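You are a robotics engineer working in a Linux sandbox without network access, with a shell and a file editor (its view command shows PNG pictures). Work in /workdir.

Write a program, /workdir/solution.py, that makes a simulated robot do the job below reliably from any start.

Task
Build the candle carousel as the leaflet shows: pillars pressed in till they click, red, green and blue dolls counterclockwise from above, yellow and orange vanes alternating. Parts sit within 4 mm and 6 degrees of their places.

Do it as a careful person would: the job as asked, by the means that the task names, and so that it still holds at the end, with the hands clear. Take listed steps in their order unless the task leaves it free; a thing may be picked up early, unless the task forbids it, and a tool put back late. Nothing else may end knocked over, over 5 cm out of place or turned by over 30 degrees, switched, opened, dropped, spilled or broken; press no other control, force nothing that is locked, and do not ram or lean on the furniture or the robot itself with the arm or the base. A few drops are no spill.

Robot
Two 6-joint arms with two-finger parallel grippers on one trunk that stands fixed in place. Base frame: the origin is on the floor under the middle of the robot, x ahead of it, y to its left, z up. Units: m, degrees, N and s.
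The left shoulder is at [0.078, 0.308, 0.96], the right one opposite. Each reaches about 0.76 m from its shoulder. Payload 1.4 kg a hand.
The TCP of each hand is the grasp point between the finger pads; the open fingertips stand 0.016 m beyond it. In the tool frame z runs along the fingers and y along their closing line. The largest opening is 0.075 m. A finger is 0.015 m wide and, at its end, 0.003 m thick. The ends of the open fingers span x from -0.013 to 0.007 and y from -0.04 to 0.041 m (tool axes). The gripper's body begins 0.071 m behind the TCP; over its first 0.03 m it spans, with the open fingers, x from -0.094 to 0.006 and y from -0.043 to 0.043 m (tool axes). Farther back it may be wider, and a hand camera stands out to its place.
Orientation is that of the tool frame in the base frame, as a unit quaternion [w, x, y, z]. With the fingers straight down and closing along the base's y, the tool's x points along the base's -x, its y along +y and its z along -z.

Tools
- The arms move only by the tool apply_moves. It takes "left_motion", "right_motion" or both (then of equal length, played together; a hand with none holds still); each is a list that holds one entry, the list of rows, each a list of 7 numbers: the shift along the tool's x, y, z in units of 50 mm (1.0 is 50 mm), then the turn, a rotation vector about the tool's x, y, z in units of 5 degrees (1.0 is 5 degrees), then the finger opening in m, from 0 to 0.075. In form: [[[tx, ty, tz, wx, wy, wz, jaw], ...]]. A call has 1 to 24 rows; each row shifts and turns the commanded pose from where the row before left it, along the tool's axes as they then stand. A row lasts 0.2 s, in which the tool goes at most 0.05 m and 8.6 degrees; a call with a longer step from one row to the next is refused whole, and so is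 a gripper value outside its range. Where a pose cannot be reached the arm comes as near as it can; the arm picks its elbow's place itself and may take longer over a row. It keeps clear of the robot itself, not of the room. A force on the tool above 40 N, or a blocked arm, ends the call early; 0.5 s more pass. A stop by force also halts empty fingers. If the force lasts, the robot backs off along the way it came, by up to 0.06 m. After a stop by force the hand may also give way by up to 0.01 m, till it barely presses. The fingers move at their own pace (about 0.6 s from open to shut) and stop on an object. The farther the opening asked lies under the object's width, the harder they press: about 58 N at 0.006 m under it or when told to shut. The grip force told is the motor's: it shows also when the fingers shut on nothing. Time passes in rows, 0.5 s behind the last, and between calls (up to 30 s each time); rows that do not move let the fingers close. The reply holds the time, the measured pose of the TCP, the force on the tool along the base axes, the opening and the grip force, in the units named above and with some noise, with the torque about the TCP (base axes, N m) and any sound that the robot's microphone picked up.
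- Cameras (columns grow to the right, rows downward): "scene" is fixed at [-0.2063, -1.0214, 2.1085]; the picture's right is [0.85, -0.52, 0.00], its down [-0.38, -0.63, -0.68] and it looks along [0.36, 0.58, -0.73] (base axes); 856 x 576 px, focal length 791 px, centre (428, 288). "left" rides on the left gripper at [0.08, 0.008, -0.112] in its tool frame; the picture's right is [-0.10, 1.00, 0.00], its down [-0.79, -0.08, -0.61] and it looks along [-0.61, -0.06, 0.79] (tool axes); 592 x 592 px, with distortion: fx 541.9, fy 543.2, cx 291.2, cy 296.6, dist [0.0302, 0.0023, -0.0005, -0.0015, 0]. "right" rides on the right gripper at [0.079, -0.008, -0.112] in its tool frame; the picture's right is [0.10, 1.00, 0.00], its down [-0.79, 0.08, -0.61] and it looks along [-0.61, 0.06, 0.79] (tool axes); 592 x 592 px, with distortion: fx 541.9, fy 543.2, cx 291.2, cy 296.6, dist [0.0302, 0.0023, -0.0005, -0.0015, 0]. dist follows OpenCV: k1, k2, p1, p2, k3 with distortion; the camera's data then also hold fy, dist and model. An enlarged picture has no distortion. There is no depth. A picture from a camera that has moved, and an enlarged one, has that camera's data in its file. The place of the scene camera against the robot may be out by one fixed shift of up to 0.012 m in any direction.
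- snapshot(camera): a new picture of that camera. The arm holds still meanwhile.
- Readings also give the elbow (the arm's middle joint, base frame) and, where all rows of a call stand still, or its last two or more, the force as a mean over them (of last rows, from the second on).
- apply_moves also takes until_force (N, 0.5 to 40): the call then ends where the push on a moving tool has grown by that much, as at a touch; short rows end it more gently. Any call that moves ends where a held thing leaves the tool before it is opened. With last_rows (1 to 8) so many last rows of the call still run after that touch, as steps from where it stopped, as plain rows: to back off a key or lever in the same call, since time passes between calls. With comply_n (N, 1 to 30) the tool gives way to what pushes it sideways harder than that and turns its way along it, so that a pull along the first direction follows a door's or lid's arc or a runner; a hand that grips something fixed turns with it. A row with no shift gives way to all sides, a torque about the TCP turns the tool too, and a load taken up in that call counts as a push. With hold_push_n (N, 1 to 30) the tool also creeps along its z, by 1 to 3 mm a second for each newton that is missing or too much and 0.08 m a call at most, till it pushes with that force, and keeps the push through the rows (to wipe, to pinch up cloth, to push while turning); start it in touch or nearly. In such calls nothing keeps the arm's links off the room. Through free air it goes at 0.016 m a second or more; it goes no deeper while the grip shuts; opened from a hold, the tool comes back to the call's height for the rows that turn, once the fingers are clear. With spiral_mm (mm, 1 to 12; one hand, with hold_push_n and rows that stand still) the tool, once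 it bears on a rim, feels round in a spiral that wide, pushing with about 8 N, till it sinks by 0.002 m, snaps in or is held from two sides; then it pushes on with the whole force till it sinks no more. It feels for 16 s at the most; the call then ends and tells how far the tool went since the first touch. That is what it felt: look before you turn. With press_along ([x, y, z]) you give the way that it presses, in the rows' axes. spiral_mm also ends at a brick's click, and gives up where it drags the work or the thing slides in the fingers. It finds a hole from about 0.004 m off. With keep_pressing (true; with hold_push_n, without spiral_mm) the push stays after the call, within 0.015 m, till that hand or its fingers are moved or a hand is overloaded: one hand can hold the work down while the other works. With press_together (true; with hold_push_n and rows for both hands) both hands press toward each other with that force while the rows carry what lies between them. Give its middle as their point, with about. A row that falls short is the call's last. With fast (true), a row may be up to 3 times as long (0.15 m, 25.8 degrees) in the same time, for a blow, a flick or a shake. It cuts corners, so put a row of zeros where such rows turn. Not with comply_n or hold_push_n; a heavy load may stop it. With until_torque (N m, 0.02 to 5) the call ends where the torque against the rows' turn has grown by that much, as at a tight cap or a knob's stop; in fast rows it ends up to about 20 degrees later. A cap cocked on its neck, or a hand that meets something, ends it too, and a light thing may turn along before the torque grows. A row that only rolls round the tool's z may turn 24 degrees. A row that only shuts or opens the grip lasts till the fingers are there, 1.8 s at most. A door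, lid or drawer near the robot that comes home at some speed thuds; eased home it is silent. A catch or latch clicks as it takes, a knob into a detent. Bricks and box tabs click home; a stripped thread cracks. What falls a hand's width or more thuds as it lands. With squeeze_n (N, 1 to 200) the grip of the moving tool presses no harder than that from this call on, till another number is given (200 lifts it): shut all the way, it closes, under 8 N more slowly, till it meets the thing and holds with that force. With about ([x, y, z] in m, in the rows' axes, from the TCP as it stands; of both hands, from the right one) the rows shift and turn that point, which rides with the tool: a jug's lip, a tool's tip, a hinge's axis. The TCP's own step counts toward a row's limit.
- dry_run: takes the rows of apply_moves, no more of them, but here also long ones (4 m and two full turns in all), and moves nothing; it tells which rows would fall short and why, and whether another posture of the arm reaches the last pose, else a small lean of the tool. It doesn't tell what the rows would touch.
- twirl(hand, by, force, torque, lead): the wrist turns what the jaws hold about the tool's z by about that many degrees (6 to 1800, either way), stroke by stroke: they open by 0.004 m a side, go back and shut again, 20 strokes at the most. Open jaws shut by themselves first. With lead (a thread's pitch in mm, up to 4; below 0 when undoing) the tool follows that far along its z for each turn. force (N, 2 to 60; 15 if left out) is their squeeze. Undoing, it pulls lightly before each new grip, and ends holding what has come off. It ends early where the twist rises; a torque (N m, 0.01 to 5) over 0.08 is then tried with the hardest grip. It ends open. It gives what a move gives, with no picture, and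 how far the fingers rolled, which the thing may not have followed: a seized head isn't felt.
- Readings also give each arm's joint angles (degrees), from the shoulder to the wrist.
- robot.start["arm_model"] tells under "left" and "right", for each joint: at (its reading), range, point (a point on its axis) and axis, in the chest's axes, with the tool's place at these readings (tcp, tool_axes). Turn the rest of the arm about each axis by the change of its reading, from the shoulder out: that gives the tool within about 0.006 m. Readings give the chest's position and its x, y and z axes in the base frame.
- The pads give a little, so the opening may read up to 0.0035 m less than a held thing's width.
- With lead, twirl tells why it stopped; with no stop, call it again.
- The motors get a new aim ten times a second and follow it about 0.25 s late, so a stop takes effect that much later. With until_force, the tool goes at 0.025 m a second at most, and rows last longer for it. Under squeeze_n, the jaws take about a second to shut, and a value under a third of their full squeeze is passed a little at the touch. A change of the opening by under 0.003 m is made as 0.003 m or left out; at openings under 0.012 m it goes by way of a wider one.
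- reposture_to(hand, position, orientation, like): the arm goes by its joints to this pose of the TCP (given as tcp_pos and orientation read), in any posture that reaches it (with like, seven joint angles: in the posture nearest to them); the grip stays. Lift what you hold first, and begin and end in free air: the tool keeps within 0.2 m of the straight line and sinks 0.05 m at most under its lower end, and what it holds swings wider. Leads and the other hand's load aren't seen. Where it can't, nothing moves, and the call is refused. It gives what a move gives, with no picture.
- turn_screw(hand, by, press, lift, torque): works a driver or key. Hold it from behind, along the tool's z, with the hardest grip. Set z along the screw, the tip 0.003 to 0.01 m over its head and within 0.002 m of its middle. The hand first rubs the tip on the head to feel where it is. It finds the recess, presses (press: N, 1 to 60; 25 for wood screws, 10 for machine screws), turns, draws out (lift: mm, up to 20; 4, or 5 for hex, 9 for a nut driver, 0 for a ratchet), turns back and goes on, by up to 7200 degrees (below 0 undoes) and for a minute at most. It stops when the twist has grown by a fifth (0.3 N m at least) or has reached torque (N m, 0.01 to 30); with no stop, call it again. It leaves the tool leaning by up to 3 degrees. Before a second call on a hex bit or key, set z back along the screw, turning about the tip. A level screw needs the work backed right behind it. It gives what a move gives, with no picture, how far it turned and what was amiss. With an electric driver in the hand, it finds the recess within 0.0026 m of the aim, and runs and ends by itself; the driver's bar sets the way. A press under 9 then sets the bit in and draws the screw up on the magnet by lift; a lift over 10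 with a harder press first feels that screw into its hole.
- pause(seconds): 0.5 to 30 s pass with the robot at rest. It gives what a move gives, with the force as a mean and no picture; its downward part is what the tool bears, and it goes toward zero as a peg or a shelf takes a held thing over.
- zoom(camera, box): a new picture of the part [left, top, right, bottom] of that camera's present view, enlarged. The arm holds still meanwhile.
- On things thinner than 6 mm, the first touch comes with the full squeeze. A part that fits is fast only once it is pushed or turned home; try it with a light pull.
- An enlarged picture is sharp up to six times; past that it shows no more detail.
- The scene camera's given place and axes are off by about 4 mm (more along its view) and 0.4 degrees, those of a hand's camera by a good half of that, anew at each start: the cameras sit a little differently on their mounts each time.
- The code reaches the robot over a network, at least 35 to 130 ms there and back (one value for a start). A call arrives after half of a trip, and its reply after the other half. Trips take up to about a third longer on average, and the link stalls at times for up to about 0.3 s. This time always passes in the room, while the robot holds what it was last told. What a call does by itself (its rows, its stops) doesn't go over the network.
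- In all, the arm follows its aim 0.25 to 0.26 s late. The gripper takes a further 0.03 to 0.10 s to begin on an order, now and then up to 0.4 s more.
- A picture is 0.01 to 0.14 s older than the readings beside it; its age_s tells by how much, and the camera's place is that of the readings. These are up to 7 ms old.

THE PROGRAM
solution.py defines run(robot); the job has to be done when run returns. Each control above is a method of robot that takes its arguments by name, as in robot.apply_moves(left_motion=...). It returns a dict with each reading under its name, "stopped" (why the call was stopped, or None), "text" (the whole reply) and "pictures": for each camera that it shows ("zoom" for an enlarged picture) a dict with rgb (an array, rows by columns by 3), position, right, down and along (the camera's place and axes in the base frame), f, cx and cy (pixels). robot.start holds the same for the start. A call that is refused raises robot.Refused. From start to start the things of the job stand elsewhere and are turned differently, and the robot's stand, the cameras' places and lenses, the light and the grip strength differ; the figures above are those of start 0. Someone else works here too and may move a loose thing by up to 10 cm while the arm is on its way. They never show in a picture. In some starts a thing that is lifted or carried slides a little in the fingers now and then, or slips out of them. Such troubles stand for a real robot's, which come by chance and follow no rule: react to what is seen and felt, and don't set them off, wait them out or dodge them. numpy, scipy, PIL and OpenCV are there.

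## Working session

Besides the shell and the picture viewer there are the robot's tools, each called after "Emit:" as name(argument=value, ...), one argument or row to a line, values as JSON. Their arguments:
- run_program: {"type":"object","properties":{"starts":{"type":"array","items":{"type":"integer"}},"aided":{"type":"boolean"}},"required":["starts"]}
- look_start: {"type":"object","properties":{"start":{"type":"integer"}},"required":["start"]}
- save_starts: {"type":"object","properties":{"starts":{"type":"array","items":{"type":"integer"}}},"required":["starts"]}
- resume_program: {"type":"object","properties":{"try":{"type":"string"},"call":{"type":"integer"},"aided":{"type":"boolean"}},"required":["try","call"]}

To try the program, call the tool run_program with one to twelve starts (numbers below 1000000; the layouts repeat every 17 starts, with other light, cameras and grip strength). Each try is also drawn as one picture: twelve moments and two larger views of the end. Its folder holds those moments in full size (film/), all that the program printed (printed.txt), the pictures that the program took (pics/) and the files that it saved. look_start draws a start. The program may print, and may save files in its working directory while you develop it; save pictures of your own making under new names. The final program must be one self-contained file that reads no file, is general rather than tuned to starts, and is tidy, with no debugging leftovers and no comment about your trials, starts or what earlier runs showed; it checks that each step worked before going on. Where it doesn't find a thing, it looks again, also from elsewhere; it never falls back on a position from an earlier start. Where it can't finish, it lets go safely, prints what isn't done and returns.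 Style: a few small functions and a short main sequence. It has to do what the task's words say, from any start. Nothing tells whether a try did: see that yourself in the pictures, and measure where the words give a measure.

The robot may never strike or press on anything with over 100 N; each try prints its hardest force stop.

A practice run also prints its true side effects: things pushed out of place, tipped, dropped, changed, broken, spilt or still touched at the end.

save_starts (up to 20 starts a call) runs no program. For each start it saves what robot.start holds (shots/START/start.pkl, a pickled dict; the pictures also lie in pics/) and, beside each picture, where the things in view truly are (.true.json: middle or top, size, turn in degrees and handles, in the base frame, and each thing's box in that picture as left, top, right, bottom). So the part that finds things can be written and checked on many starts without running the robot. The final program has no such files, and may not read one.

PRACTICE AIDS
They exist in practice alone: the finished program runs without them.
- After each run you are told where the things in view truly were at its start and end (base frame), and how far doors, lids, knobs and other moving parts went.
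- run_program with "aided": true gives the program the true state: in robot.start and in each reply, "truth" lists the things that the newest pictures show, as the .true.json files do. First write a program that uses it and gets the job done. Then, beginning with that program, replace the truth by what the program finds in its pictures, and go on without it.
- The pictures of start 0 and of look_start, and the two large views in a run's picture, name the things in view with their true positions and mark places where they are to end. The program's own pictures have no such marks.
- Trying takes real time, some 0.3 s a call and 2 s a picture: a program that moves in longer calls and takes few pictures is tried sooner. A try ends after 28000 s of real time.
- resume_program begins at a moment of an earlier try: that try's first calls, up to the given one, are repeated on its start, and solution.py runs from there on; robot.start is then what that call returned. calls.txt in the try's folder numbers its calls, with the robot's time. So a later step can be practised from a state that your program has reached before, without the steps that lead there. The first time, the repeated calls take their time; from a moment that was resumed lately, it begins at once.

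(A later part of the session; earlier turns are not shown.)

```bash
cd /workdir; ls; ls src dev; wc -l src/*.py; cat src/a_geom.py src/b_shapes.py
```

```text
dev
pics
runs
shots
solution.py
src
start0
dev:
__pycache__
base0.py
build.py
core.py
f1.py
g1.py
g2.py
g3.py
g4.py
g5.py
g6.py
g7.py
kin.py
meas.py
plan0.py
t1.py
t2.py
t3.py
t4.py
tune.py
view.py

src:
a_geom.py
b_shapes.py
c_world.py
d_arm.py
e_kit.py
  137 src/a_geom.py
   59 src/b_shapes.py
  273 src/c_world.py
  282 src/d_arm.py
  101 src/e_kit.py
  852 total
"""Builds the candle carousel in the leaflet's order.

The parts are known by their shapes. Their outlines are fitted to the camera pictures, and one
Kalman filter keeps the parts' poses together with the errors of the arms and cameras. Each part
is picked up, lined up over its seat by sight, eased in, and checked after letting go.
Shapes are written in millimetres; all else is in metres and radians unless a name says otherwise.
"""
import cv2
import numpy as np
from scipy.spatial import ConvexHull
from scipy.spatial.transform import Rotation

MM, DEG = 1e-3, np.pi / 180
TABLE = 0.74
WORK_AREA = (0.28, 0.8), (-0.65, 0.65)
UP = np.array([0.0, 0.0, 1.0])


# ---------------------------------------------------------------- poses

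def rotvec(matrix):
    return Rotation.from_matrix(matrix).as_rotvec()


def pose(shift=(0, 0, 0), turn=(0, 0, 0)):
    """The 4 x 4 pose with this translation and rotation vector."""
    out = np.eye(4)
    out[:3, :3], out[:3, 3] = cv2.Rodrigues(np.array(turn, float))[0], shift
    return out


def spot(x, y, z, yaw=0.0):
    """An upright pose, from millimetres and degrees."""
    return pose(np.array([x, y, z]) * MM, UP * yaw * DEG)


def inv(frame):
    return np.linalg.inv(frame)


def carry(frame, points):
    return points @ frame[:3, :3].T + frame[:3, 3]


def yaw_of(frame):
    return np.arctan2(frame[1, 0], frame[0, 0])


def lean_of(frame):
    return np.arccos(min(1.0, frame[2, 2]))


def wrap(angle, period=2 * np.pi):
    return (angle + period / 2) % period - period / 2


def unit(vectors):
    return vectors / (np.linalg.norm(vectors, axis=-1, keepdims=True) + 1e-12)


# ---------------------------------------------------------------- shapes

def ring(radius, z, x=0.0, y=0.0):
    angle = np.linspace(0, 2 * np.pi, 4 * int(2 + 2.5 * radius ** 0.5), endpoint=False)
    return np.c_[x + radius * np.cos(angle), y + radius * np.sin(angle), np.full(len(angle), z)]


def lathe(*profile):
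    """Corners of a convex turned solid, from (radius, height) pairs."""
    widest = max(radius for radius, _ in profile)
    return np.vstack([ring(widest, z) * [radius / widest, radius / widest, 1] for radius, z in profile])


def box(xs, ys, zs):
    return np.array([[x, y, z] for x in xs for y in ys for z in zs], float)


def turned(points, degrees):
    return carry(spot(0, 0, 0, degrees), np.array(points, float))


def depth_outside(planes, points):
    """How far points lie outside a convex solid (below 0: inside); a little short near its corners."""
    return (points @ planes[:, :3].T + planes[:, 3]).max(-1)


class Shape:
    """Convex solids and level loops drawn on them, each with a colour; kept as short edge pieces.

    A loop is a "hole" (the colour lies round it), a "disc" (the colour fills it) or a "floor" (a
    sunken disc, of which only the far side shows).
    """

    def __init__(self, solids, loops=()):
        hulls = [ConvexHull(np.array(corners, float) * MM) for corners, _ in solids]
        self.hulls = [(hull.points, np.unique(hull.equations.round(7), axis=0)) for hull in hulls]
        pieces = []
        for hull, (_, colour) in zip(hulls, solids):
            face, k = np.nonzero(hull.neighbors > np.arange(len(hull.neighbors))[:, None])
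            normals = hull.equations[face, :3], hull.equations[hull.neighbors[face, k], :3]
            ends = hull.points[hull.simplices[face, (k + 1) % 3]], hull.points[hull.simplices[face, (k + 2) % 3]]
            bent = (normals[0] * normals[1]).sum(1) < 0.99999
            piece = self.cut(*(part[bent] for part in ends + normals), colour, False)
            for (corners, planes), (_, other) in zip(self.hulls, solids):
                if corners is not hull.points:
                    outside = depth_outside(planes, piece[0]) > (0.1 if other == colour else -0.1) * MM
                    piece = [column[outside] for column in piece]
            pieces.append(piece)
        for loop, colour, kind in loops:
            loop = np.array(loop, float) * MM
            inward = unit(loop.mean(0) - (loop + np.roll(loop, 1, 0)) / 2)
            facing = inward if kind == "floor" else 0 * inward + UP
            pieces.append(self.cut(loop, np.roll(loop, 1, 0), facing, inward if kind == "hole" else -inward, colour, True))
        (self.points, self.steps, self.first, self.second,
         self.colour, self.drawn) = (np.concatenate(column) for column in zip(*pieces))
        self.sharp = ((self.first * self.second).sum(1) < 0.6) & ~self.drawn
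        skin = np.vstack([self.points] + [self.scatter(hull) for hull in hulls])
        self.skin = skin[np.unique((skin / (3 * MM)).round(), axis=0, return_index=True)[1]]

    @staticmethod
    def cut(start, end, first, second, colour, drawn):
        counts = np.ceil(np.linalg.norm(end - start, axis=1) / (1.5 * MM)).astype(int)
        edge = np.repeat(np.arange(len(counts)), counts)
        steps = ((end - start) / counts[:, None])[edge]
        along = np.concatenate([np.arange(count) + 0.5 for count in counts])[:, None]
        return (start[edge] + along * steps, steps, first[edge], second[edge],
                np.full(len(edge), list(COLOURS).index(colour)), np.full(len(edge), drawn))

    @staticmethod
    def scatter(hull):
        """Points strewn over the faces of a solid."""
        random, faces = np.random.default_rng(0), hull.points[hull.simplices]
        areas = np.linalg.norm(np.cross(faces[:, 1] - faces[:, 0], faces[:, 2] - faces[:, 0]), axis=1)
        faces = faces[random.choice(len(faces), int(hull.area / (6 * MM) ** 2), p=areas / areas.sum())]
        return (faces * random.dirichlet([1, 1, 1], len(faces))[..., None]).sum(1)


# Hue, hue tolerance (degrees) and least saturation. "any" fits all colours; "dull" too, but its edges count little.
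COLOURS = {"red": (355, 13, 0.35), "green": (140, 30, 0.3), "blue": (222, 16, 0.5), "yellow": (50, 12, 0.35),
           "orange": (20, 10, 0.45), "vane": (36, 26, 0.5), "wood": (35, 22, 0.12),
           "white": None, "any": None, "dull": None}

PILLAR_SPAN, LIGHT_SPAN, DOLL_SPAN, SLOT_SPAN = 74.0, 90.0, 34.0, 26.0
BASE_TOP, DISC_TOP, HUB_TOP, HOLDER_TOP, RACK_TOP = 20, 13.5, 16.4, 20.5, 23.1


def doll_shape(colour):
    return Shape([(lathe((12.2, 0), (13, 0.8), (13, 11.5), (10.55, 33.5), (5.1, 39.5)), colour),
                  (lathe((5.1, 39.5), (9.15, 43.6), (10.6, 52.5)), "wood"),
                  (lathe((10.5, 52.5), (10.4, 53.3), (6.2, 60), (0.8, 66)), colour)])


def vane_shape(colour):
    pitch = 30 * DEG
    blade = [(x, w * np.cos(pitch) + t * np.sin(pitch), 11.8 + w * np.sin(pitch) - t * np.cos(pitch))
             for x, half in ((7.7, 4.8), (34.9, 16.2), (77.4, 21), (87.4, 12)) for w in (-half, half) for t in (-1.1, 1.1)]
    return Shape([(box((-8.4, 8.4), (-6.45, 6.45), (0, 17.5)), colour), (blade, colour),
                  (box((-5.9, 5.9), (-3.9, 3.9), (-15, 0)), "dull")])


def finger_shape(side):
    cuts = [box((6.1, -4.6), (0, 2.9), [16]), box((6, -16.7), (0.2, 5.1), [4]), box((6, -30), (1.1, 7.8), [-10.5]),
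            box((5.7, -66.2), (3.7, 24.6), [-50]), box((5.7, -85), (3.7, 33), [-71])]
    return Shape([(np.vstack(pair) * [1, side, 1], "any") for pair in zip(cuts, cuts[1:])])


BASE = Shape([(lathe((117.9, 1.2), (117.9, BASE_TOP)), "wood")],
             [(ring(r, BASE_TOP, x), "wood", "hole") for r, x in ((4.05, 0), (5, -PILLAR_SPAN), (5, PILLAR_SPAN))]
             + [(turned(ring(19.7, BASE_TOP, LIGHT_SPAN), a), "wood", "hole") for a in range(45, 360, 90)])
TURNTABLE = Shape([(lathe((55.05, 2.5), (55.05, DISC_TOP)), "white"), (lathe((4.6, DISC_TOP), (4.6, 143)), "wood"),
                   (lathe((3.2, 143), (3.2, 157.4), (2.2, 158.4)), "wood"),
                   (lathe((2.3, -14), (3.6, -12.5), (3.6, 2.5)), "wood")],
                  [(turned(ring(13.4, DISC_TOP, DOLL_SPAN), a), "white", "hole") for a in (0, 120, 240)])
PILLAR = Shape([(lathe((3, -13), (4.5, -11.5), (4.5, 0)), "wood"),
                (lathe((9.1, 0), (9.1, 16.2), (6.7, 19.7)), "red"), (lathe((6.7, 19.7), (9.2, 24.7), (7.7, 27.1)), "red"),
                (lathe((7.7, 27.1), (9.05, 60), (7.45, 96.5)), "red"), (lathe((7.45, 96.5), (9.1, 98.5), (6.8, 103.3)), "red"),
                (lathe((6.8, 103.3), (9.1, 107.8), (9.1, 115.5)), "red"), (lathe((3.7, 115.5), (3.7, 129), (2, 131)), "wood")])
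LIGHT = Shape([(lathe((19, 0), (19, 15.8)), "dull")], [(ring(18.75, 15.8), "white", "disc"), (ring(17, 14.1), "white", "floor")])
BRIDGE = Shape([(np.vstack([ring(13.05, z, x) for x in (-76.9, 76.9) for z in (0, 14.9)]), "green")],
               [(ring(r, 14.9, x), "green", "hole") for r, x in ((5.5, 0), (4.35, -PILLAR_SPAN), (4.35, PILLAR_SPAN))])
HUB = Shape([(lathe((38.83, 0), (38.83, HUB_TOP)), "wood"), (lathe((8.85, HUB_TOP), (8.85, 35.8), (6.05, 40.5), (2, 43)), "red")],
            [(turned([(SLOT_SPAN + x, y, HUB_TOP) for x, y in ((-6.3, -4.3), (6.3, -4.3), (6.3, 4.3), (-6.3, 4.3))], a),
              "wood", "hole") for a in range(0, 360, 60)])
HOLDER = Shape([(box((-50, 180), (-30, 30), (0, HOLDER_TOP)), "any")])
RACK = Shape([(box((-23.3, 23.3), (-150, 150), (0, RACK_TOP)), "any")])
PALM = Shape([(box((-94, 7), (-50, 50), (-100, -71)), "any"), (box((-30, 7), (-62, 62), (-78, -57)), "any"),
              (box((-90, 4), (-40, 40), (-135, -100)), "any")])
WRIST = Shape([(box((-128, -8), (-34, 34), (-205, -132)), "any")])


def camera_shape(mount):
    """The hand camera's case and its stalk."""
    case = carry(mount, box((-11, 11), (-11, 11), (-22, -1)) * MM) / MM
    return Shape([(case, "any"), (np.vstack([box((-5, 5), (-5, 5), (-5, 5)) + end for end in (case.mean(0), (0, 0, -118))]), "any")])
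```

```bash
cd /workdir; cat src/c_world.py
```

```text
# ---------------------------------------------------------------- what is known, and how well

class Node:
    """A frame that hangs on another one, with six error terms in the filter."""

    def __init__(self, world, parent=None, local=np.eye(4), spread=np.zeros(6)):
        self.world, self.terms = world, slice(6 * len(world.nodes), 6 * len(world.nodes) + 6)
        world.nodes.append(self)
        world.cov = np.pad(world.cov, (0, 6))
        self.hang(parent, local, spread)

    def hang(self, parent, local, spread):
        """Starts anew at this pose on the parent, forgetting what was known."""
        self.parent, self.local = parent, local
        self.world.cov[self.terms], self.world.cov[:, self.terms] = 0, 0
        self.loosen(spread)

    def loosen(self, spread):
        self.world.cov[self.terms, self.terms] += np.diag(np.square(spread))

    def correct(self, step):
        self.local = self.local @ pose(step[:3], step[3:])

    @property
    def frame(self):
        return self.local if self.parent is None else self.parent.frame @ self.local

    @property
    def place(self):
        return self.frame[:3, 3]

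    def twists(self, about):
        """How each error term of the filter shifts and turns this frame, seen at a point."""
        out = np.zeros((6, len(self.world.cov))) if self.parent is None else self.parent.twists(about)
        frame = self.frame
        axes = frame[:3, :3]
        out[:3, self.terms] = np.c_[axes, np.cross(axes.T, about - frame[:3, 3]).T]
        out[3:, self.terms] = np.c_[np.zeros((3, 3)), axes]
        return out

    def hangs_on(self, node):
        return self is node or (self.parent is not None and self.parent.hangs_on(node))


def spread(across, height=0.0, lean=0.0, yaw=0.0):
    """Six standard deviations, from millimetres and degrees."""
    return np.array([across * MM, across * MM, height * MM, lean * DEG, lean * DEG, yaw * DEG])


class Thing(Node):
    """A node with a shape. It counts in pictures and plans once it has been found."""

    def __init__(self, world, name, shape, *hanging):
        super().__init__(world, *hanging)
        self.name, self.shape, self.found = name, shape, False
        world.things.append(self)

    def family(self):
        return [thing for thing in self.world.things if thing.hangs_on(self)]


class World:
    def __init__(self):
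        self.nodes, self.things, self.cov = [], [], np.zeros((0, 0))

    def correct(self, step):
        for node in self.nodes:
            if step[node.terms].any():
                node.correct(step[node.terms])

    def save(self):
        return self.cov.copy(), [node.local for node in self.nodes]

    def restore(self, saved):
        self.cov = saved[0].copy()
        for node, local in zip(self.nodes, saved[1]):
            node.local = local


# ---------------------------------------------------------------- seeing

class View:
    """One picture, and the fitting of shapes to it."""

    def __init__(self, picture, camera):
        self.camera, self.world = camera, camera.world
        self.focal, self.centre = picture["f"], np.array([picture["cx"], picture["cy"]])
        rgb = np.ascontiguousarray(picture["rgb"], np.uint8)
        self.size = np.array(rgb.shape[1::-1])
        if "dist" in picture:
            lens, ideal = (np.array([[self.focal, 0, self.centre[0]], [0, fy, self.centre[1]], [0, 0, 1]])
                           for fy in (picture.get("fy", self.focal), self.focal))
            maps = cv2.initUndistortRectifyMap(lens, np.array(picture["dist"], float), None, ideal,
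                                               rgb.shape[1::-1], cv2.CV_32FC1)
            rgb = cv2.remap(rgb, *maps, cv2.INTER_CUBIC, borderMode=cv2.BORDER_REPLICATE)
        self.rgb = cv2.GaussianBlur(rgb.astype(np.float32) / 255, (0, 0), 0.8)
        self.lab = cv2.cvtColor(self.rgb, cv2.COLOR_RGB2Lab) * np.float32([0.7, 1, 1])
        hue, saturation, value = cv2.split(cv2.cvtColor(self.rgb, cv2.COLOR_RGB2HSV))
        likeness = [np.exp(-0.5 * (wrap(hue - mean, 360) / width) ** 4) * np.clip((saturation - least) / 0.15 + 0.5, 0, 1)
                    for mean, width, least in filter(None, COLOURS.values())]
        likeness += [np.clip((0.4 - saturation) / 0.15, 0, 1) * np.clip(value / 0.2 - 1, 0, 1)] + [np.ones_like(hue)] * 2
        self.likeness, self.blurred = np.dstack([np.uint8(255 * layer) for layer in likeness]), {}

    def project(self, points, frame=None):
        seen = carry(inv(self.camera.frame) if frame is None else frame, points)
        return self.centre + self.focal * seen[..., :2] / np.maximum(seen[..., 2:], 0.01)

    def hidden(self, points, pixels, things, owner=None):
        """Which of these points lie behind one of the things."""
        out, eye = np.zeros(len(points), bool), self.camera.frame
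        for thing in things if len(points) else []:
            frame = thing.frame
            to_eye, to_thing = inv(eye) @ frame, inv(frame)
            margin = -0.2 * MM if thing is owner else 0.6 * MM
            for corners, planes in thing.shape.hulls:
                outline = self.project(corners, to_eye)
                near = np.flatnonzero(~out & (pixels > outline.min(0) - 4).all(1) & (pixels < outline.max(0) + 4).all(1))
                if len(near):
                    start = planes[:, :3] @ carry(to_thing, eye[:3, 3]) + planes[:, 3] - margin
                    slope = carry(to_thing, points[near]) @ planes[:, :3].T + planes[:, 3] - margin - start
                    cross = -start / np.where(slope == 0, 1e-12, slope)
                    enter, leave = np.where(slope < 0, cross, 0).max(1), np.where(slope >= 0, cross, 1).min(1)
                    out[near] = (enter < leave) & ((leave < 1) | (thing is not owner))
        return out

    def outline(self, thing):
        """Visible edge points of a thing: their places, outward normals in the picture, colours and weights."""
        shape, frame = thing.shape, thing.frame
        to_eye = inv(self.camera.frame) @ frame
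        sight = inv(to_eye)[:3, 3] - shape.points
        first, second = (sight * shape.first).sum(1) > 0, (sight * shape.second).sum(1) > 0
        border = np.where(shape.drawn, first, first != second)
        keep = np.flatnonzero(border | (shape.sharp & first & second))
        pixels = self.project(shape.points[keep], to_eye)
        tangents = self.project(shape.points[keep] + shape.steps[keep], to_eye) - pixels
        inside = ((pixels > 5) & (pixels < self.size - 6)).all(1) & (carry(to_eye, shape.points[keep])[:, 2] > 0.03)
        spaced = np.diff(np.cumsum(np.linalg.norm(tangents, axis=1) * inside) // 3, prepend=0) > 0
        keep, pixels, tangents = keep[spaced], pixels[spaced], tangents[spaced]
        outward = shape.second[keep] + shape.first[keep] * ~shape.drawn[keep, None]
        normals = unit(tangents[:, ::-1] * [1, -1])
        normals *= np.sign((normals * (self.project(shape.points[keep] + outward * MM, to_eye) - pixels)).sum(1))[:, None]
        points = carry(frame, shape.points[keep])
        shown = ~self.hidden(points, pixels, [other for other in self.world.things if other.found or other is thing], thing)
        keep = keep[shown]
        weights = np.where(border[keep], 1, 0.4) * np.where(shape.colour[keep] == list(COLOURS).index("dull"), 0.3, 1)
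        return points[shown], normals[shown], shape.colour[keep], weights

    def shows(self, things):
        """The share of these things that lies in the picture and is not behind the hand."""
        points = np.vstack([carry(thing.frame, thing.shape.skin[::7]) for thing in things])
        pixels = self.project(points)
        hand = [thing for thing in self.world.things if thing.parent is self.camera.parent and thing not in things]
        return (((pixels > 0) & (pixels < self.size)).all(1) & ~self.hidden(points, pixels, hand)).mean()

    def leverage(self, points, normals, about):
        """How far a twist about a point moves these edge points along their normals, in pixels."""
        eye = self.camera.frame
        seen = carry(inv(eye), points)
        push = np.c_[normals, -(normals * seen[:, :2]).sum(1) / seen[:, 2]] * self.focal / seen[:, 2:] @ eye[:3, :3].T
        return np.c_[push, np.cross(points - about, push)]

    def contrast(self, pixels, normals, colours, reach):
        """From 0 to 1: how much each place looks like an edge with the right colour inside it."""
        if reach not in self.blurred:
            self.blurred[reach] = [cv2.GaussianBlur(image, (0, 0), reach / 2.5).reshape(self.size.prod(), -1)
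                                   for image in (self.lab, self.likeness)]
        lab, likeness = self.blurred[reach]
        inner, outer = (np.clip(pixels + side * reach * normals + 0.5, 0, self.size - 1).astype(int) @ [1, self.size[0]]
                        for side in (-1, 1))
        step = lab.take(inner, 0) - lab.take(outer, 0)
        step = np.einsum("...i,...i", step, step)
        return step / (step + 60) * (0.1 + 0.9 / 255 * likeness[inner, colours])

    def search(self, edges, about, cov):
        """The twist, within this covariance, that lays the edges best on the picture: coarse to fine."""
        random = np.random.default_rng(0)
        pick = random.permutation(len(edges[0]))[:110]
        points, normals, colours, weights = (column[pick] for column in edges)
        values, vectors = np.linalg.eigh(cov)
        root = vectors * np.sqrt(np.maximum(values, 0))
        _, sigma, turn = np.linalg.svd(self.leverage(points, normals, about) @ root / len(points) ** 0.5, False)
        root, sigma = root @ turn.T, sigma + 1e-9
        size = np.linalg.norm(self.project(points).std(0))
        reach = 1.5
        while np.maximum(1, 5 * sigma / reach).prod() > 1000 and reach < size / 5:
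            reach *= 2
        tries = random.uniform(-2.8, 2.8, (int(np.clip(3 * np.maximum(1, 5 * sigma / reach).prod(), 200, 40000)), 6))
        tries[0] = 0
        eye = inv(self.camera.frame)
        while True:
            tries *= sigma > reach / 6
            scores = -0.003 * (tries ** 2).sum(1)
            for k in range(0, len(tries), 2000):
                twists = tries[k:k + 2000] @ root.T
                moved = (points - about) @ Rotation.from_rotvec(-twists[:, 3:]).as_matrix() + (about + twists[:, None, :3])
                scores[k:k + 2000] += self.contrast(self.project(moved, eye), normals, colours, reach) @ weights / weights.sum()
            best = tries[np.argsort(-scores)[:40]]
            if reach <= 1.5 and (len(tries) == 800 or sigma[0] < 2):
                return root @ best[0]
            tries = np.vstack([best, np.repeat(best, 19, 0) + random.normal(size=(760, 6)) * np.minimum(0.4 * reach / sigma, 0.8)])
            reach = max(1.5, reach / 2)

    def snap(self, pixels, normals, colours, reach):
        """The offset along each normal to the nearest good edge in the picture, and that edge's strength."""
        offsets = np.arange(-reach - 1.5, reach + 1.6, 0.5)
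        lines = pixels[:, None] + offsets[:, None] * normals[:, None]
        profile = sum(cv2.remap(self.lab, np.float32(lines + k * normals[:, None, ::-1] * [1, -1]), None, cv2.INTER_LINEAR,
                                borderMode=cv2.BORDER_REPLICATE) for k in (-1.5, 0, 1.5)) / 3
        slope = np.linalg.norm(profile[:, 4:] - profile[:, :-4], axis=2)
        left, middle, right = slope[:, :-2], slope[:, 1:-1], slope[:, 2:]
        peaks = np.where((middle >= left) & (middle > right), middle, 0)
        inner = np.clip(lines[:, 3:-3] - 2 * normals[:, None] + 0.5, 0, self.size - 1).astype(int)
        peaks *= 0.3 + 0.7 / 255 * self.likeness[inner[..., 1], inner[..., 0], colours[:, None]]
        at = np.arange(len(pixels)), (np.sqrt(peaks) * np.exp(-(offsets[3:-3] / reach) ** 2)).argmax(1)
        fine = 0.25 * (right - left)[at] / np.maximum((2 * middle - left - right)[at], 1e-6)
        return offsets[3:-3][at[1]] + np.clip(fine, -0.5, 0.5), peaks[at]

    def relative(self, thing, about):
        return thing.twists(about) - self.camera.twists(about)

    def fit(self, thing, least=0.5, group=None, within=0.03):
        """Corrects the filter by the thing's outline. Gives the share of it that was seen (None if out of view)."""
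        world, group = self.world, group or [thing]
        edges = [np.concatenate(column) for column in zip(*map(self.outline, group))]
        if edges[3].sum() < 14:
            return None
        before, about = world.save(), edges[0].mean(0)
        relative = self.relative(thing, about)
        cov = relative @ world.cov @ relative.T + np.diag(spread(0.1, 0.1, 0.1, 0.1) ** 2)
        gain = world.cov @ relative.T @ np.linalg.inv(cov)
        coarse = self.search(edges, about, np.linalg.inv(np.linalg.inv(cov) + np.diag([within ** -2] * 3 + [0] * 3)))
        world.correct(gain @ coarse)
        points, normals, colours, weights = (np.concatenate(column) for column in zip(*map(self.outline, group)))
        share, twist = 0.0, np.zeros(6)
        if weights.sum() >= 10:
            about = about + coarse[:3]
            pixels, lever = self.project(points), self.leverage(points, normals, about)
            for reach in (4, 3, 3, 2, 2, 2):
                offsets, strength = self.snap(pixels + normals * (lever @ twist)[:, None], normals, colours, reach)
                trust = weights * strength ** 2 / (strength ** 2 + 9) / (1 + (2.5 * offsets / reach) ** 2) ** 2
                known = lever.T * trust @ lever
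                twist = np.linalg.solve(known + np.linalg.inv(cov),
                                        lever.T * trust @ (offsets + lever @ twist) - np.linalg.solve(cov, coarse))
            match = self.contrast(pixels + normals * (lever @ twist)[:, None], normals, colours, 1.5)
            share = np.sqrt(match * np.exp(-(offsets / 1.3) ** 2)) * (strength > 0) @ weights / weights.sum()
        if share < least:
            world.restore(before)
            return share
        world.correct(gain @ twist)
        world.cov -= gain @ (cov - np.linalg.inv(known + np.linalg.inv(cov))) @ gain.T
        return share

    def spin(self, thing, period):
        """Turns a round thing so that its holes lie where the picture shows them."""
        shape, angles = thing.shape, np.radians(np.arange(-period / 2, period / 2))
        frames = np.array([inv(self.camera.frame) @ thing.frame @ pose(turn=UP * angle) for angle in angles])
        pixels, ahead = (self.project(points @ frames[:, :3, :3].transpose(0, 2, 1) + frames[:, None, :3, 3], np.eye(4))
                         for points in (shape.points[shape.drawn], (shape.points + shape.second * MM)[shape.drawn]))
        inside = ((pixels > 0) & (pixels < self.size)).all(2)
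        scores = (self.contrast(pixels, unit(ahead - pixels), shape.colour[shape.drawn], 3) - 0.15) * inside
        thing.correct(np.r_[np.zeros(5), angles[scores.sum(1).argmax()]])

    def blobs(self, colour, height, radius, count=4):
        """Places over the table where a patch of this colour and size shows, best first."""
        xs, ys = (np.arange(*span, 3 * MM) for span in WORK_AREA)
        places = np.dstack([*np.meshgrid(xs, ys), np.full((len(ys), len(xs)), TABLE + height * MM)])
        plan = cv2.remap(np.float32(self.likeness[..., list(COLOURS).index(colour)]) / 255,
                         np.float32(self.project(places)), None, cv2.INTER_LINEAR)
        score = cv2.GaussianBlur(plan, (0, 0), radius / 6) - cv2.GaussianBlur(plan, (0, 0), radius / 3)
        peaks = (score == cv2.dilate(score, np.ones((int(radius / 2) | 1,) * 2))) & (score > 0.04)
        return places[peaks][np.argsort(-score[peaks])][:count]
```

```bash
cd /workdir; cat src/d_arm.py src/e_kit.py; cat dev/build.py dev/plan0.py
```

```text
# ---------------------------------------------------------------- the arms

JOINTS = [0, 1, 3, 4, 5, 6]
SLACK = np.array([0.2, 0.3, 0.3, 0.3, 0.25, 0.25]) * DEG
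FRICTION = np.array([0.3, 1.7, 1.05, 1.35, 1.0, 0.8]) * DEG
STIFFNESS = np.array([80, 80, 80, 20, 10, 10])
OPEN = 0.075


class Failed(Exception):
    """A step did not work."""


def tool_pose(point, heading, tilt):
    """The tool at a point, its fingers leaning from straight down toward the heading."""
    return pose(point, UP * heading) @ pose(turn=[0, np.pi - tilt, 0])


def shifted(frame, shift):
    return pose(shift) @ frame


class Chain:
    """Kinematics of one arm, for many postures at once."""

    def __init__(self, start, side):
        model, chest = start["arm_model"][side], np.array(start["chest position"])
        self.at, self.limits = np.radians(model["at"])[JOINTS], np.radians(model["range"])[JOINTS].T
        self.points, self.axes = np.array(model["point"])[JOINTS] + chest, unit(np.array(model["axis"])[JOINTS])
        self.tool = pose(model["tcp"] + chest, rotvec(np.array(model["tool_axes"]).T))
        self.screws = np.zeros((6, 4, 4))
        self.screws[:, :3, :3] = np.cross(np.eye(3), self.axes[:, None])
        self.screws[:, :3, 3] = np.cross(self.points, self.axes)

    def forward(self, q):
        """The tool's pose and its Jacobian."""
        angles = (q - self.at)[..., None, None]
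        links = np.eye(4) + np.sin(angles) * self.screws + (1 - np.cos(angles)) * (self.screws @ self.screws)
        for k in range(1, 6):
            links[..., k, :, :] = links[..., k - 1, :, :] @ links[..., k, :, :]
        frame = links[..., 5, :, :] @ self.tool
        axes = (links[..., :3, :3] @ self.axes[..., None])[..., 0]
        points = (links[..., :3, :3] @ self.points[..., None])[..., 0] + links[..., :3, 3]
        return frame, np.concatenate([np.cross(axes, frame[..., None, :3, 3] - points), axes], -1).swapaxes(-1, -2)

    def inverse(self, frames, near=None):
        """Joint angles for these poses, and whether each is reached."""
        q = np.broadcast_to(np.radians([0, 40, 80, 30, 90, 0]) if near is None else near, frames.shape[:-2] + (6,))
        for _ in range(30):
            now, jacobian = self.forward(q)
            error = np.concatenate([frames[..., :3, 3] - now[..., :3, 3],
                                    rotvec(frames[..., :3, :3] @ now[..., :3, :3].swapaxes(-1, -2))], -1)
            if np.abs(error).max() < 1e-6:
                break
            turned_over = jacobian.swapaxes(-1, -2)
            step = np.linalg.solve(turned_over @ jacobian + 1e-5 * np.eye(6), turned_over @ error[..., None])[..., 0]
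            q = np.clip(q + step / np.maximum(1, np.abs(step).max(-1, keepdims=True) / 0.4), *self.limits)
        return q, np.abs(error).max(-1) < 1e-4


class Offsets(Node):
    """Six joint errors."""

    def correct(self, step):
        self.local = self.local + step


class Arm(Offsets):
    """The true tool frame of one arm: the joint readings plus a lasting bias and a passing slack."""

    def __init__(self, world, robot, side):
        super().__init__(world, None, np.zeros(6), SLACK)
        self.bias = Offsets(world, None, np.zeros(6), np.array([1.2, 1.5, 1.5, 2, 2, 2]) * DEG)
        self.robot, self.side, self.chain = robot, side, Chain(robot.start, side)
        self.q, self.jaw, self.held = self.chain.at, OPEN, None
        self.lag = np.array([-FRICTION, FRICTION]) - np.array([0, 0.3, 0.1, 0, 0, 0]) * DEG
        self.fingers = [Thing(world, "finger", finger_shape(side), self) for side in (-1, 1)]
        self.read(robot.start)
        self.aim, self.commanded = self.q, self.chain.forward(self.q)[0]
        self.mount = inv(self.commanded) @ self.camera_pose(robot.start["pictures"][side])
        self.camera = Node(world, self, self.mount, spread(2, 2.5, 0.2, 0.2))
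        self.parts = self.fingers + [Thing(world, "palm", PALM, self), Thing(world, "camera", camera_shape(self.mount), self)]
        for part in self.parts:
            part.found = True

    @property
    def true(self):
        return self.q + self.bias.local + self.local

    @property
    def frame(self):
        return self.chain.forward(self.true)[0]

    def twists(self, about):
        frame, jacobian = self.chain.forward(self.true)
        jacobian[:3] += np.cross(jacobian[3:].T, about - frame[:3, 3]).T
        out = np.zeros((6, len(self.world.cov)))
        out[:, self.terms] = out[:, self.bias.terms] = jacobian
        return out

    @staticmethod
    def camera_pose(picture):
        return pose(picture["position"], rotvec(np.c_[picture["right"], picture["down"], picture["along"]]))

    def moved_to(self, q):
        """Takes new joint readings; the slack is the less known the farther the joints went."""
        travel = np.abs(q - self.q)
        keep = np.exp(-travel / (4 * DEG) - travel.max() / (30 * DEG))
        self.q, self.local = q, self.local * keep
        self.world.cov[self.terms] *= keep[:, None]
        self.world.cov[:, self.terms] *= keep
        self.loosen(SLACK * np.sqrt(1 - keep ** 2))
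        self.bias.loosen(np.full(6, 0.04 * DEG * np.sqrt(travel.max())))

    def read(self, reply):
        q = np.radians(reply[self.side + "_joint angles"])[JOINTS]
        frame, jacobian = self.chain.forward(q)
        miss = reply[self.side + "_tcp_pos"] - frame[:3, 3]
        self.moved_to(q + jacobian[:3].T @ np.linalg.solve(jacobian[:3] @ jacobian[:3].T + 0.01 * np.eye(3), miss))
        self.gap, self.text = reply[self.side + "_finger_gap"], reply.get("text", "")
        for finger, side in zip(self.fingers, (-1, 1)):
            finger.local = pose([0, side * self.gap / 2, 0])

    def view(self):
        picture = self.robot.snapshot(camera=self.side)["pictures"][self.side]
        self.moved_to(self.chain.inverse(self.camera_pose(picture) @ inv(self.mount), self.q)[0])
        return View(picture, self.camera)

    def send(self, aims, **options):
        """Gives the motors these joint aims, one a row. Tells whether the rows ran without a stop."""
        rows, last, before = [], self.commanded, self.aim
        for aim in np.clip(aims, self.chain.limits[0] + 0.5 * DEG, self.chain.limits[1] - 0.5 * DEG):
            whole = inv(last) @ self.chain.forward(aim)[0]
            count = int(1 + max(np.linalg.norm(whole[:3, 3]) / 0.044, np.linalg.norm(rotvec(whole[:3, :3])) / (7.5 * DEG)))
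            for q in np.linspace(before, aim, count + 1)[1:]:
                frame = self.chain.forward(q)[0]
                step, last = inv(last) @ frame, frame
                rows.append((q, frame, [*(step[:3, 3] / 0.05).tolist(), *(rotvec(step[:3, :3]) / (5 * DEG)).tolist(), self.jaw]))
            before = aim
        for k in range(0, len(rows), 24):
            reply = self.robot.apply_moves(**{self.side + "_motion": [[row for _, _, row in rows[k:k + 24]]]}, **options)
            self.aim, self.commanded, _ = rows[k:k + 24][-1]
            self.read(reply)
            if reply["stopped"]:
                self.aim, self.commanded = self.q, self.chain.forward(self.q)[0]
                return False
        return True

    def lead(self, steps):
        """How far the aim has to run ahead of joints that are to go these ways, against their friction."""
        return np.where(steps > 0.02 * DEG, self.lag[1], np.where(steps < -0.02 * DEG, self.lag[0], self.lag.mean(0)))

    def follow(self, postures, free=True):
        """Goes through these true postures, one a row. In free air it learns the friction."""
        start = self.q
        qs = np.array(postures) - (self.true - self.q)
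        steps = np.diff(qs, axis=0, prepend=[start])
        aims = qs + self.lead(steps)
        if not self.send([start + 0.7 * self.lead(steps[0]), *aims, aims[-1], aims[-1]]):
            return False
        slid = free & ((self.q - np.r_[[start], qs][-4:][0]) * np.sign(steps[-1]) > 0.5 * DEG) & (np.abs(steps[-1]) > 0.02 * DEG)
        surprise = np.where(slid, self.aim - self.q - self.lead(steps[-1]), 0).clip(-DEG, DEG)
        self.lag += surprise * np.where([steps[-1] < 0, steps[-1] > 0], 0.6, 0.2)
        return True

    def posture(self, frames):
        """True joint angles for true tool poses, and whether each can be reached with some room to spare."""
        q, reached = self.chain.inverse(frames)
        read = q - self.bias.local
        room = (read > self.chain.limits[0] + 4 * DEG) & (read < self.chain.limits[1] - 4 * DEG)
        return q, reached & room.all(-1) & (q[..., 2] > ELBOW_LEAST)

    def glide(self, frame, step=0.005, free=True):
        """Goes straight to a tool pose close by."""
        goal, reached = self.chain.inverse(frame, self.true)
        if not reached:
            raise Failed("a pose is out of reach")
        count = np.ceil(max(np.linalg.norm(frame[:3, 3] - self.place), np.abs(goal - self.true).max() * 0.1, 1e-6) / step)
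        return self.follow(np.linspace(self.true, goal, int(count) + 1)[1:], free)

    def set_jaw(self, opening, **options):
        self.jaw = float(opening)
        self.send([self.q + self.lag.mean(0)], **options)


ELBOW_LEAST = 28 * DEG


# ---------------------------------------------------------------- keeping clear

FAR = 0.05


def obstacles(arm, but=()):
    return np.vstack([carry(thing.frame, thing.shape.skin) for thing in arm.world.things
                      if thing.found and not thing.hangs_on(arm) and thing not in but])


def hand_shapes(arm, opening=None):
    """The shapes that ride on the tool, each with its pose there."""
    shapes = [(thing.shape, inv(arm.frame) @ thing.frame) for thing in arm.world.things
              if thing.hangs_on(arm) and thing not in arm.fingers]
    return shapes + [(finger.shape, finger.local if opening is None else pose([0, side * opening / 2, 0]))
                     for finger, side in zip(arm.fingers, (-1, 1))]


def clearance(arm, postures, points, shapes):
    """For each posture, the least distance of the hand, its load and the wrist from these points and the table."""
    out = np.full(len(postures), FAR)
    for group, qs in ((shapes, postures), ([(WRIST, np.eye(4))], postures * [1, 1, 1, 1, 1, 0])):
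        hulls = [(carry(local, corners), planes @ inv(local)) for shape, local in group for corners, planes in shape.hulls]
        every = np.vstack([corners for corners, _ in hulls])
        bounds = [(corners.min(0), corners.max(0)) for corners, _ in hulls]
        for k, frame in enumerate(arm.chain.forward(qs)[0]):
            placed = carry(frame, every)
            out[k] = min(out[k], placed[:, 2].min() - TABLE)
            near = carry(inv(frame), inside(points, placed.min(0) - out[k], placed.max(0) + out[k]))
            for (low, high), (_, planes) in zip(bounds, hulls):
                close = inside(near, low - max(out[k], 0), high + max(out[k], 0))
                if len(close):
                    out[k] = min(out[k], np.maximum(depth_outside(planes, close), np.maximum(low - close, close - high).max(1)).min())
    return out


def inside(points, low, high):
    for axis in (2, 1, 0):
        points = points[(points[:, axis] > low[axis]) & (points[:, axis] < high[axis])]
    return points


def leg(arm, start, end, points, shapes, least):
    """The rows of a straight move of the joints, the shorter the less room there is; None if it is blocked."""
    ends = arm.chain.forward(np.array([start, end]))[0][:, :3, 3]
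    length = max(np.linalg.norm(ends[1] - ends[0]), 0.25 * np.abs(end - start).max(), 1e-4)
    done, rows = 0.0, []
    while done < 1:
        posture = start + done * (end - start)
        room = clearance(arm, posture[None], points, shapes)[0]
        if room < least(posture):
            return None
        done = min(1.0, done + np.clip(0.7 * room, 0.004, 0.035) / length)
        rows.append(start + done * (end - start))
    return rows


def route(arm, start, goal, points, shapes):
    """Rows from one posture to another that keep clear of the points: out, across and in. None if there are none."""
    ends = arm.chain.forward(np.array([start, goal]))[0]
    room = np.minimum(clearance(arm, np.array([start, goal]), points, shapes), 0.008) - 1.5 * MM

    def least(posture):
        away = np.linalg.norm(ends[:, :3, 3] - arm.chain.forward(posture)[0][:3, 3], axis=1)
        return min(0.015, (room + 0.12 * np.maximum(away - 0.06, 0)).min())

    ways = []
    for end, posture in zip(ends, (start, goal)):
        back = unit(end[:3, 0] * [1, 1, 0])
        shifts = [UP * up + back * out for up in (0.04, 0.09, 0.15, 0.22) for out in (0, 0.4 * up, 0.8 * up)]
        vias, reached = arm.posture(np.array([shifted(end, shift) for shift in shifts + [back * 0.05, back * -0.03 + UP * 0.09]]))
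        legs = [(via, leg(arm, posture, via, points, shapes, least)) for via in vias[reached]]
        ways.append([(posture, [])] + [(via, rows) for via, rows in legs if rows])
    best = None
    for (out, first), (back, last) in sorted(((a, b) for a in ways[0] for b in ways[1]), key=lambda p: len(p[0][1] + p[1][1])):
        if best and len(first + last) + np.abs(out - back).max() * 0.25 / 0.035 >= 0.85 * len(best):
            continue
        middle = leg(arm, out, back, points, shapes, least)
        if middle:
            rows = first + middle + (last[-2::-1] + [goal] if last else [])
            best = min(best or rows, rows, key=len)
    return best


def travel(arm, frame, but=()):
    """Takes the tool to a pose along a free way."""
    goal, reached = arm.chain.inverse(frame)
    rows = reached and route(arm, arm.true, goal, obstacles(arm, but), hand_shapes(arm, None if arm.held else arm.jaw))
    if not rows:
        raise Failed("no free way for the %s arm" % arm.side)
    if not arm.follow(rows[:-1] + [(rows[-1] + ([arm.true] + rows)[-2]) / 2, rows[-1]]):
        raise Failed("the %s arm was stopped on its way" % arm.side)


# ---------------------------------------------------------------- finding the parts

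class Loose(Thing):
    """A thing that stands on the table, and the patch of colour by which it is picked out."""

    def __init__(self, world, name, shape, patch, yaws=(0,), period=None, slip=8):
        super().__init__(world, name, shape)
        self.patch, self.yaws, self.period, self.slip = patch, yaws, period, slip


class Kit:
    """The robot's arms and all the parts."""

    def __init__(self, robot):
        world = self.world = World()
        self.left, self.right = Arm(world, robot, "left"), Arm(world, robot, "right")
        turns = [20 * ((k + 1) // 2) * (-1) ** k for k in range(18)]
        self.base = Loose(world, "base", BASE, ("wood", 20, 100), [-90], 180, 25)
        self.holder = Loose(world, "holder", HOLDER, ("white", 34, 55), [turn - 90 for turn in turns], slip=12)
        self.rack = Loose(world, "rack", RACK, ("vane", 35, 100, 50), turns, slip=35)
        self.bridge = Loose(world, "bridge", BRIDGE, ("green", 15, 40), [turn - 90 for turn in turns[:9]], slip=30)
        self.hub = Loose(world, "hub", HUB, ("wood", 16, 39), period=60)
        self.dolls = [Loose(world, colour + " doll", doll_shape(colour), (colour, 22, 18)) for colour in ("red", "green", "blue")]
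        self.lights = [Loose(world, "tea light", LIGHT, ("white", 15, 18), slip=4) for _ in range(4)]
        self.turntable = Thing(world, "turntable", TURNTABLE, self.holder, spot(0, 0, HOLDER_TOP), spread(0.3, 0.4, 0.4))
        self.pillars = [Thing(world, "pillar", PILLAR, self.holder, spot(x, 0, HOLDER_TOP), spread(0.4, 0.4, 0.7)) for x in (150, 95)]
        self.vanes = [Thing(world, "vane", vane_shape("vane"), self.rack, spot(0, y, RACK_TOP) @ pose(turn=[0, DEG, 0]),
                            spread(0.4, 0.4, 1, 1)) for y in range(125, -126, -50)]

    def missing(self):
        return [thing for thing in self.world.things if isinstance(thing, Loose) and not thing.found]


def taken(world, place):
    """Whether a known thing already stands at this place."""
    return any(depth_outside(planes, carry(inv(thing.frame), place)) < 8 * MM
               for thing in world.things if thing.found for _, planes in thing.shape.hulls)


def seek(view, thing, near=None):
    """Looks for a loose thing anywhere in a picture, or within a hand's width of a place."""
    world, family = view.world, thing.family()
    colour, height, radius, *offset = thing.patch
    before, known, best = world.save(), thing.found, (0.6, None)
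    for member in family:
        member.found = False
    places = [place for place in view.blobs(colour, height, radius, 10)
              if not taken(world, place) and (near is None or np.linalg.norm((place - near)[:2]) < 0.14 + sum(offset) * MM)]
    for member in family:
        member.found = True
    for yaw, place in ((yaw, place) for yaw in thing.yaws for place in places[:3]):
        world.restore(before)
        thing.hang(None, pose([*place[:2], TABLE], UP * yaw * DEG) @ spot(-sum(offset), 0, 0),
                   spread(100, 0.1, 0.05, 5 * (len(thing.yaws) > 1)))
        share = view.fit(thing, 0.3, family, thing.slip * MM)
        if share and share > 0.4 and thing.period:
            view.spin(thing, thing.period)
            thing.loosen(spread(2, 0, 0, 2))
        if share and share > 0.4:
            thing.loosen(spread(2, 0, 0, 1))
            share = view.fit(thing, 0.3, family)
        if share and share > best[0] and view.shows(family) > 0.6:
            best = share, world.save()
        if best[0] > 0.75:
            break
    world.restore(best[1] or before)
    for member in family:
        member.found = known or best[1] is not None
    return best[1] is not None


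def track(view):
    """Fits all known parts that the picture shows, the larger first. Gives the share seen of each."""
    things = [thing for thing in view.world.things if thing.found and thing.name not in ("finger", "palm", "camera")]
    sizes = {thing: view.outline(thing)[3].sum() for thing in things}
    return {thing: view.fit(thing) for thing in sorted(things, key=sizes.get, reverse=True) if sizes[thing] > 20}


def lookout(arm, x, y):
    shoulder = arm.chain.points[0]
    return tool_pose([x, y, 1.03], np.arctan2(y - shoulder[1], x - shoulder[0]), 0)


def survey(kit):
    """Looks over the table from above until every part is found."""
    for arm in (kit.left, kit.right):
        View(arm.robot.start["pictures"][arm.side], arm.camera).fit(arm.fingers[0], group=arm.fingers)
        arm.glide(shifted(arm.frame, UP * (1.03 - arm.place[2])), 0.03)
    for places in (((0.36, 0.1), (0.31, 0.33), (0.41, 0.36)), ((0.4, 0.22), (0.38, 0.5), (0.27, 0.2))):
        for arm, side in ((kit.left, 1), (kit.right, -1)):
            for x, y in places:
                travel(arm, lookout(arm, x, side * y))
                view = arm.view()
                track(view)
                for thing in kit.missing():
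                    seek(view, thing)
        if not kit.missing():
            return
    raise Failed("not found: " + ", ".join(thing.name for thing in kit.missing()))


import glob
open('/workdir/dev/core.py','w').write(''.join(open(f).read() for f in sorted(glob.glob('/workdir/src/[a-z]_*.py'))).rstrip()+'\n')
from core import *
import pickle,time
class R: start=pickle.load(open('../shots/13/start.pkl','rb'))
t=time.time();k=Kit(R);print(time.time()-t,len(k.world.cov))
for a,s in ((k.left,1),(k.right,-1)):
    print(np.degrees(a.chain.limits))
    for x,y in ((0.36, 0.1), (0.31, 0.33), (0.41, 0.36),(0.4, 0.22), (0.38, 0.5), (0.27, 0.2)):
        q,ok=a.posture(lookout(a,x,s*y));t=time.time();r=route(a,a.true,q,obstacles(a),hand_shapes(a));print(np.degrees(q).round(),ok,r and len(r),round(time.time()-t,2))
for x in (.5,.55,.6,.62,.64,.66,.68): print(x,np.degrees(k.left.chain.inverse(tool_pose([x,.3,.76],0,.52))[0]).round())
```

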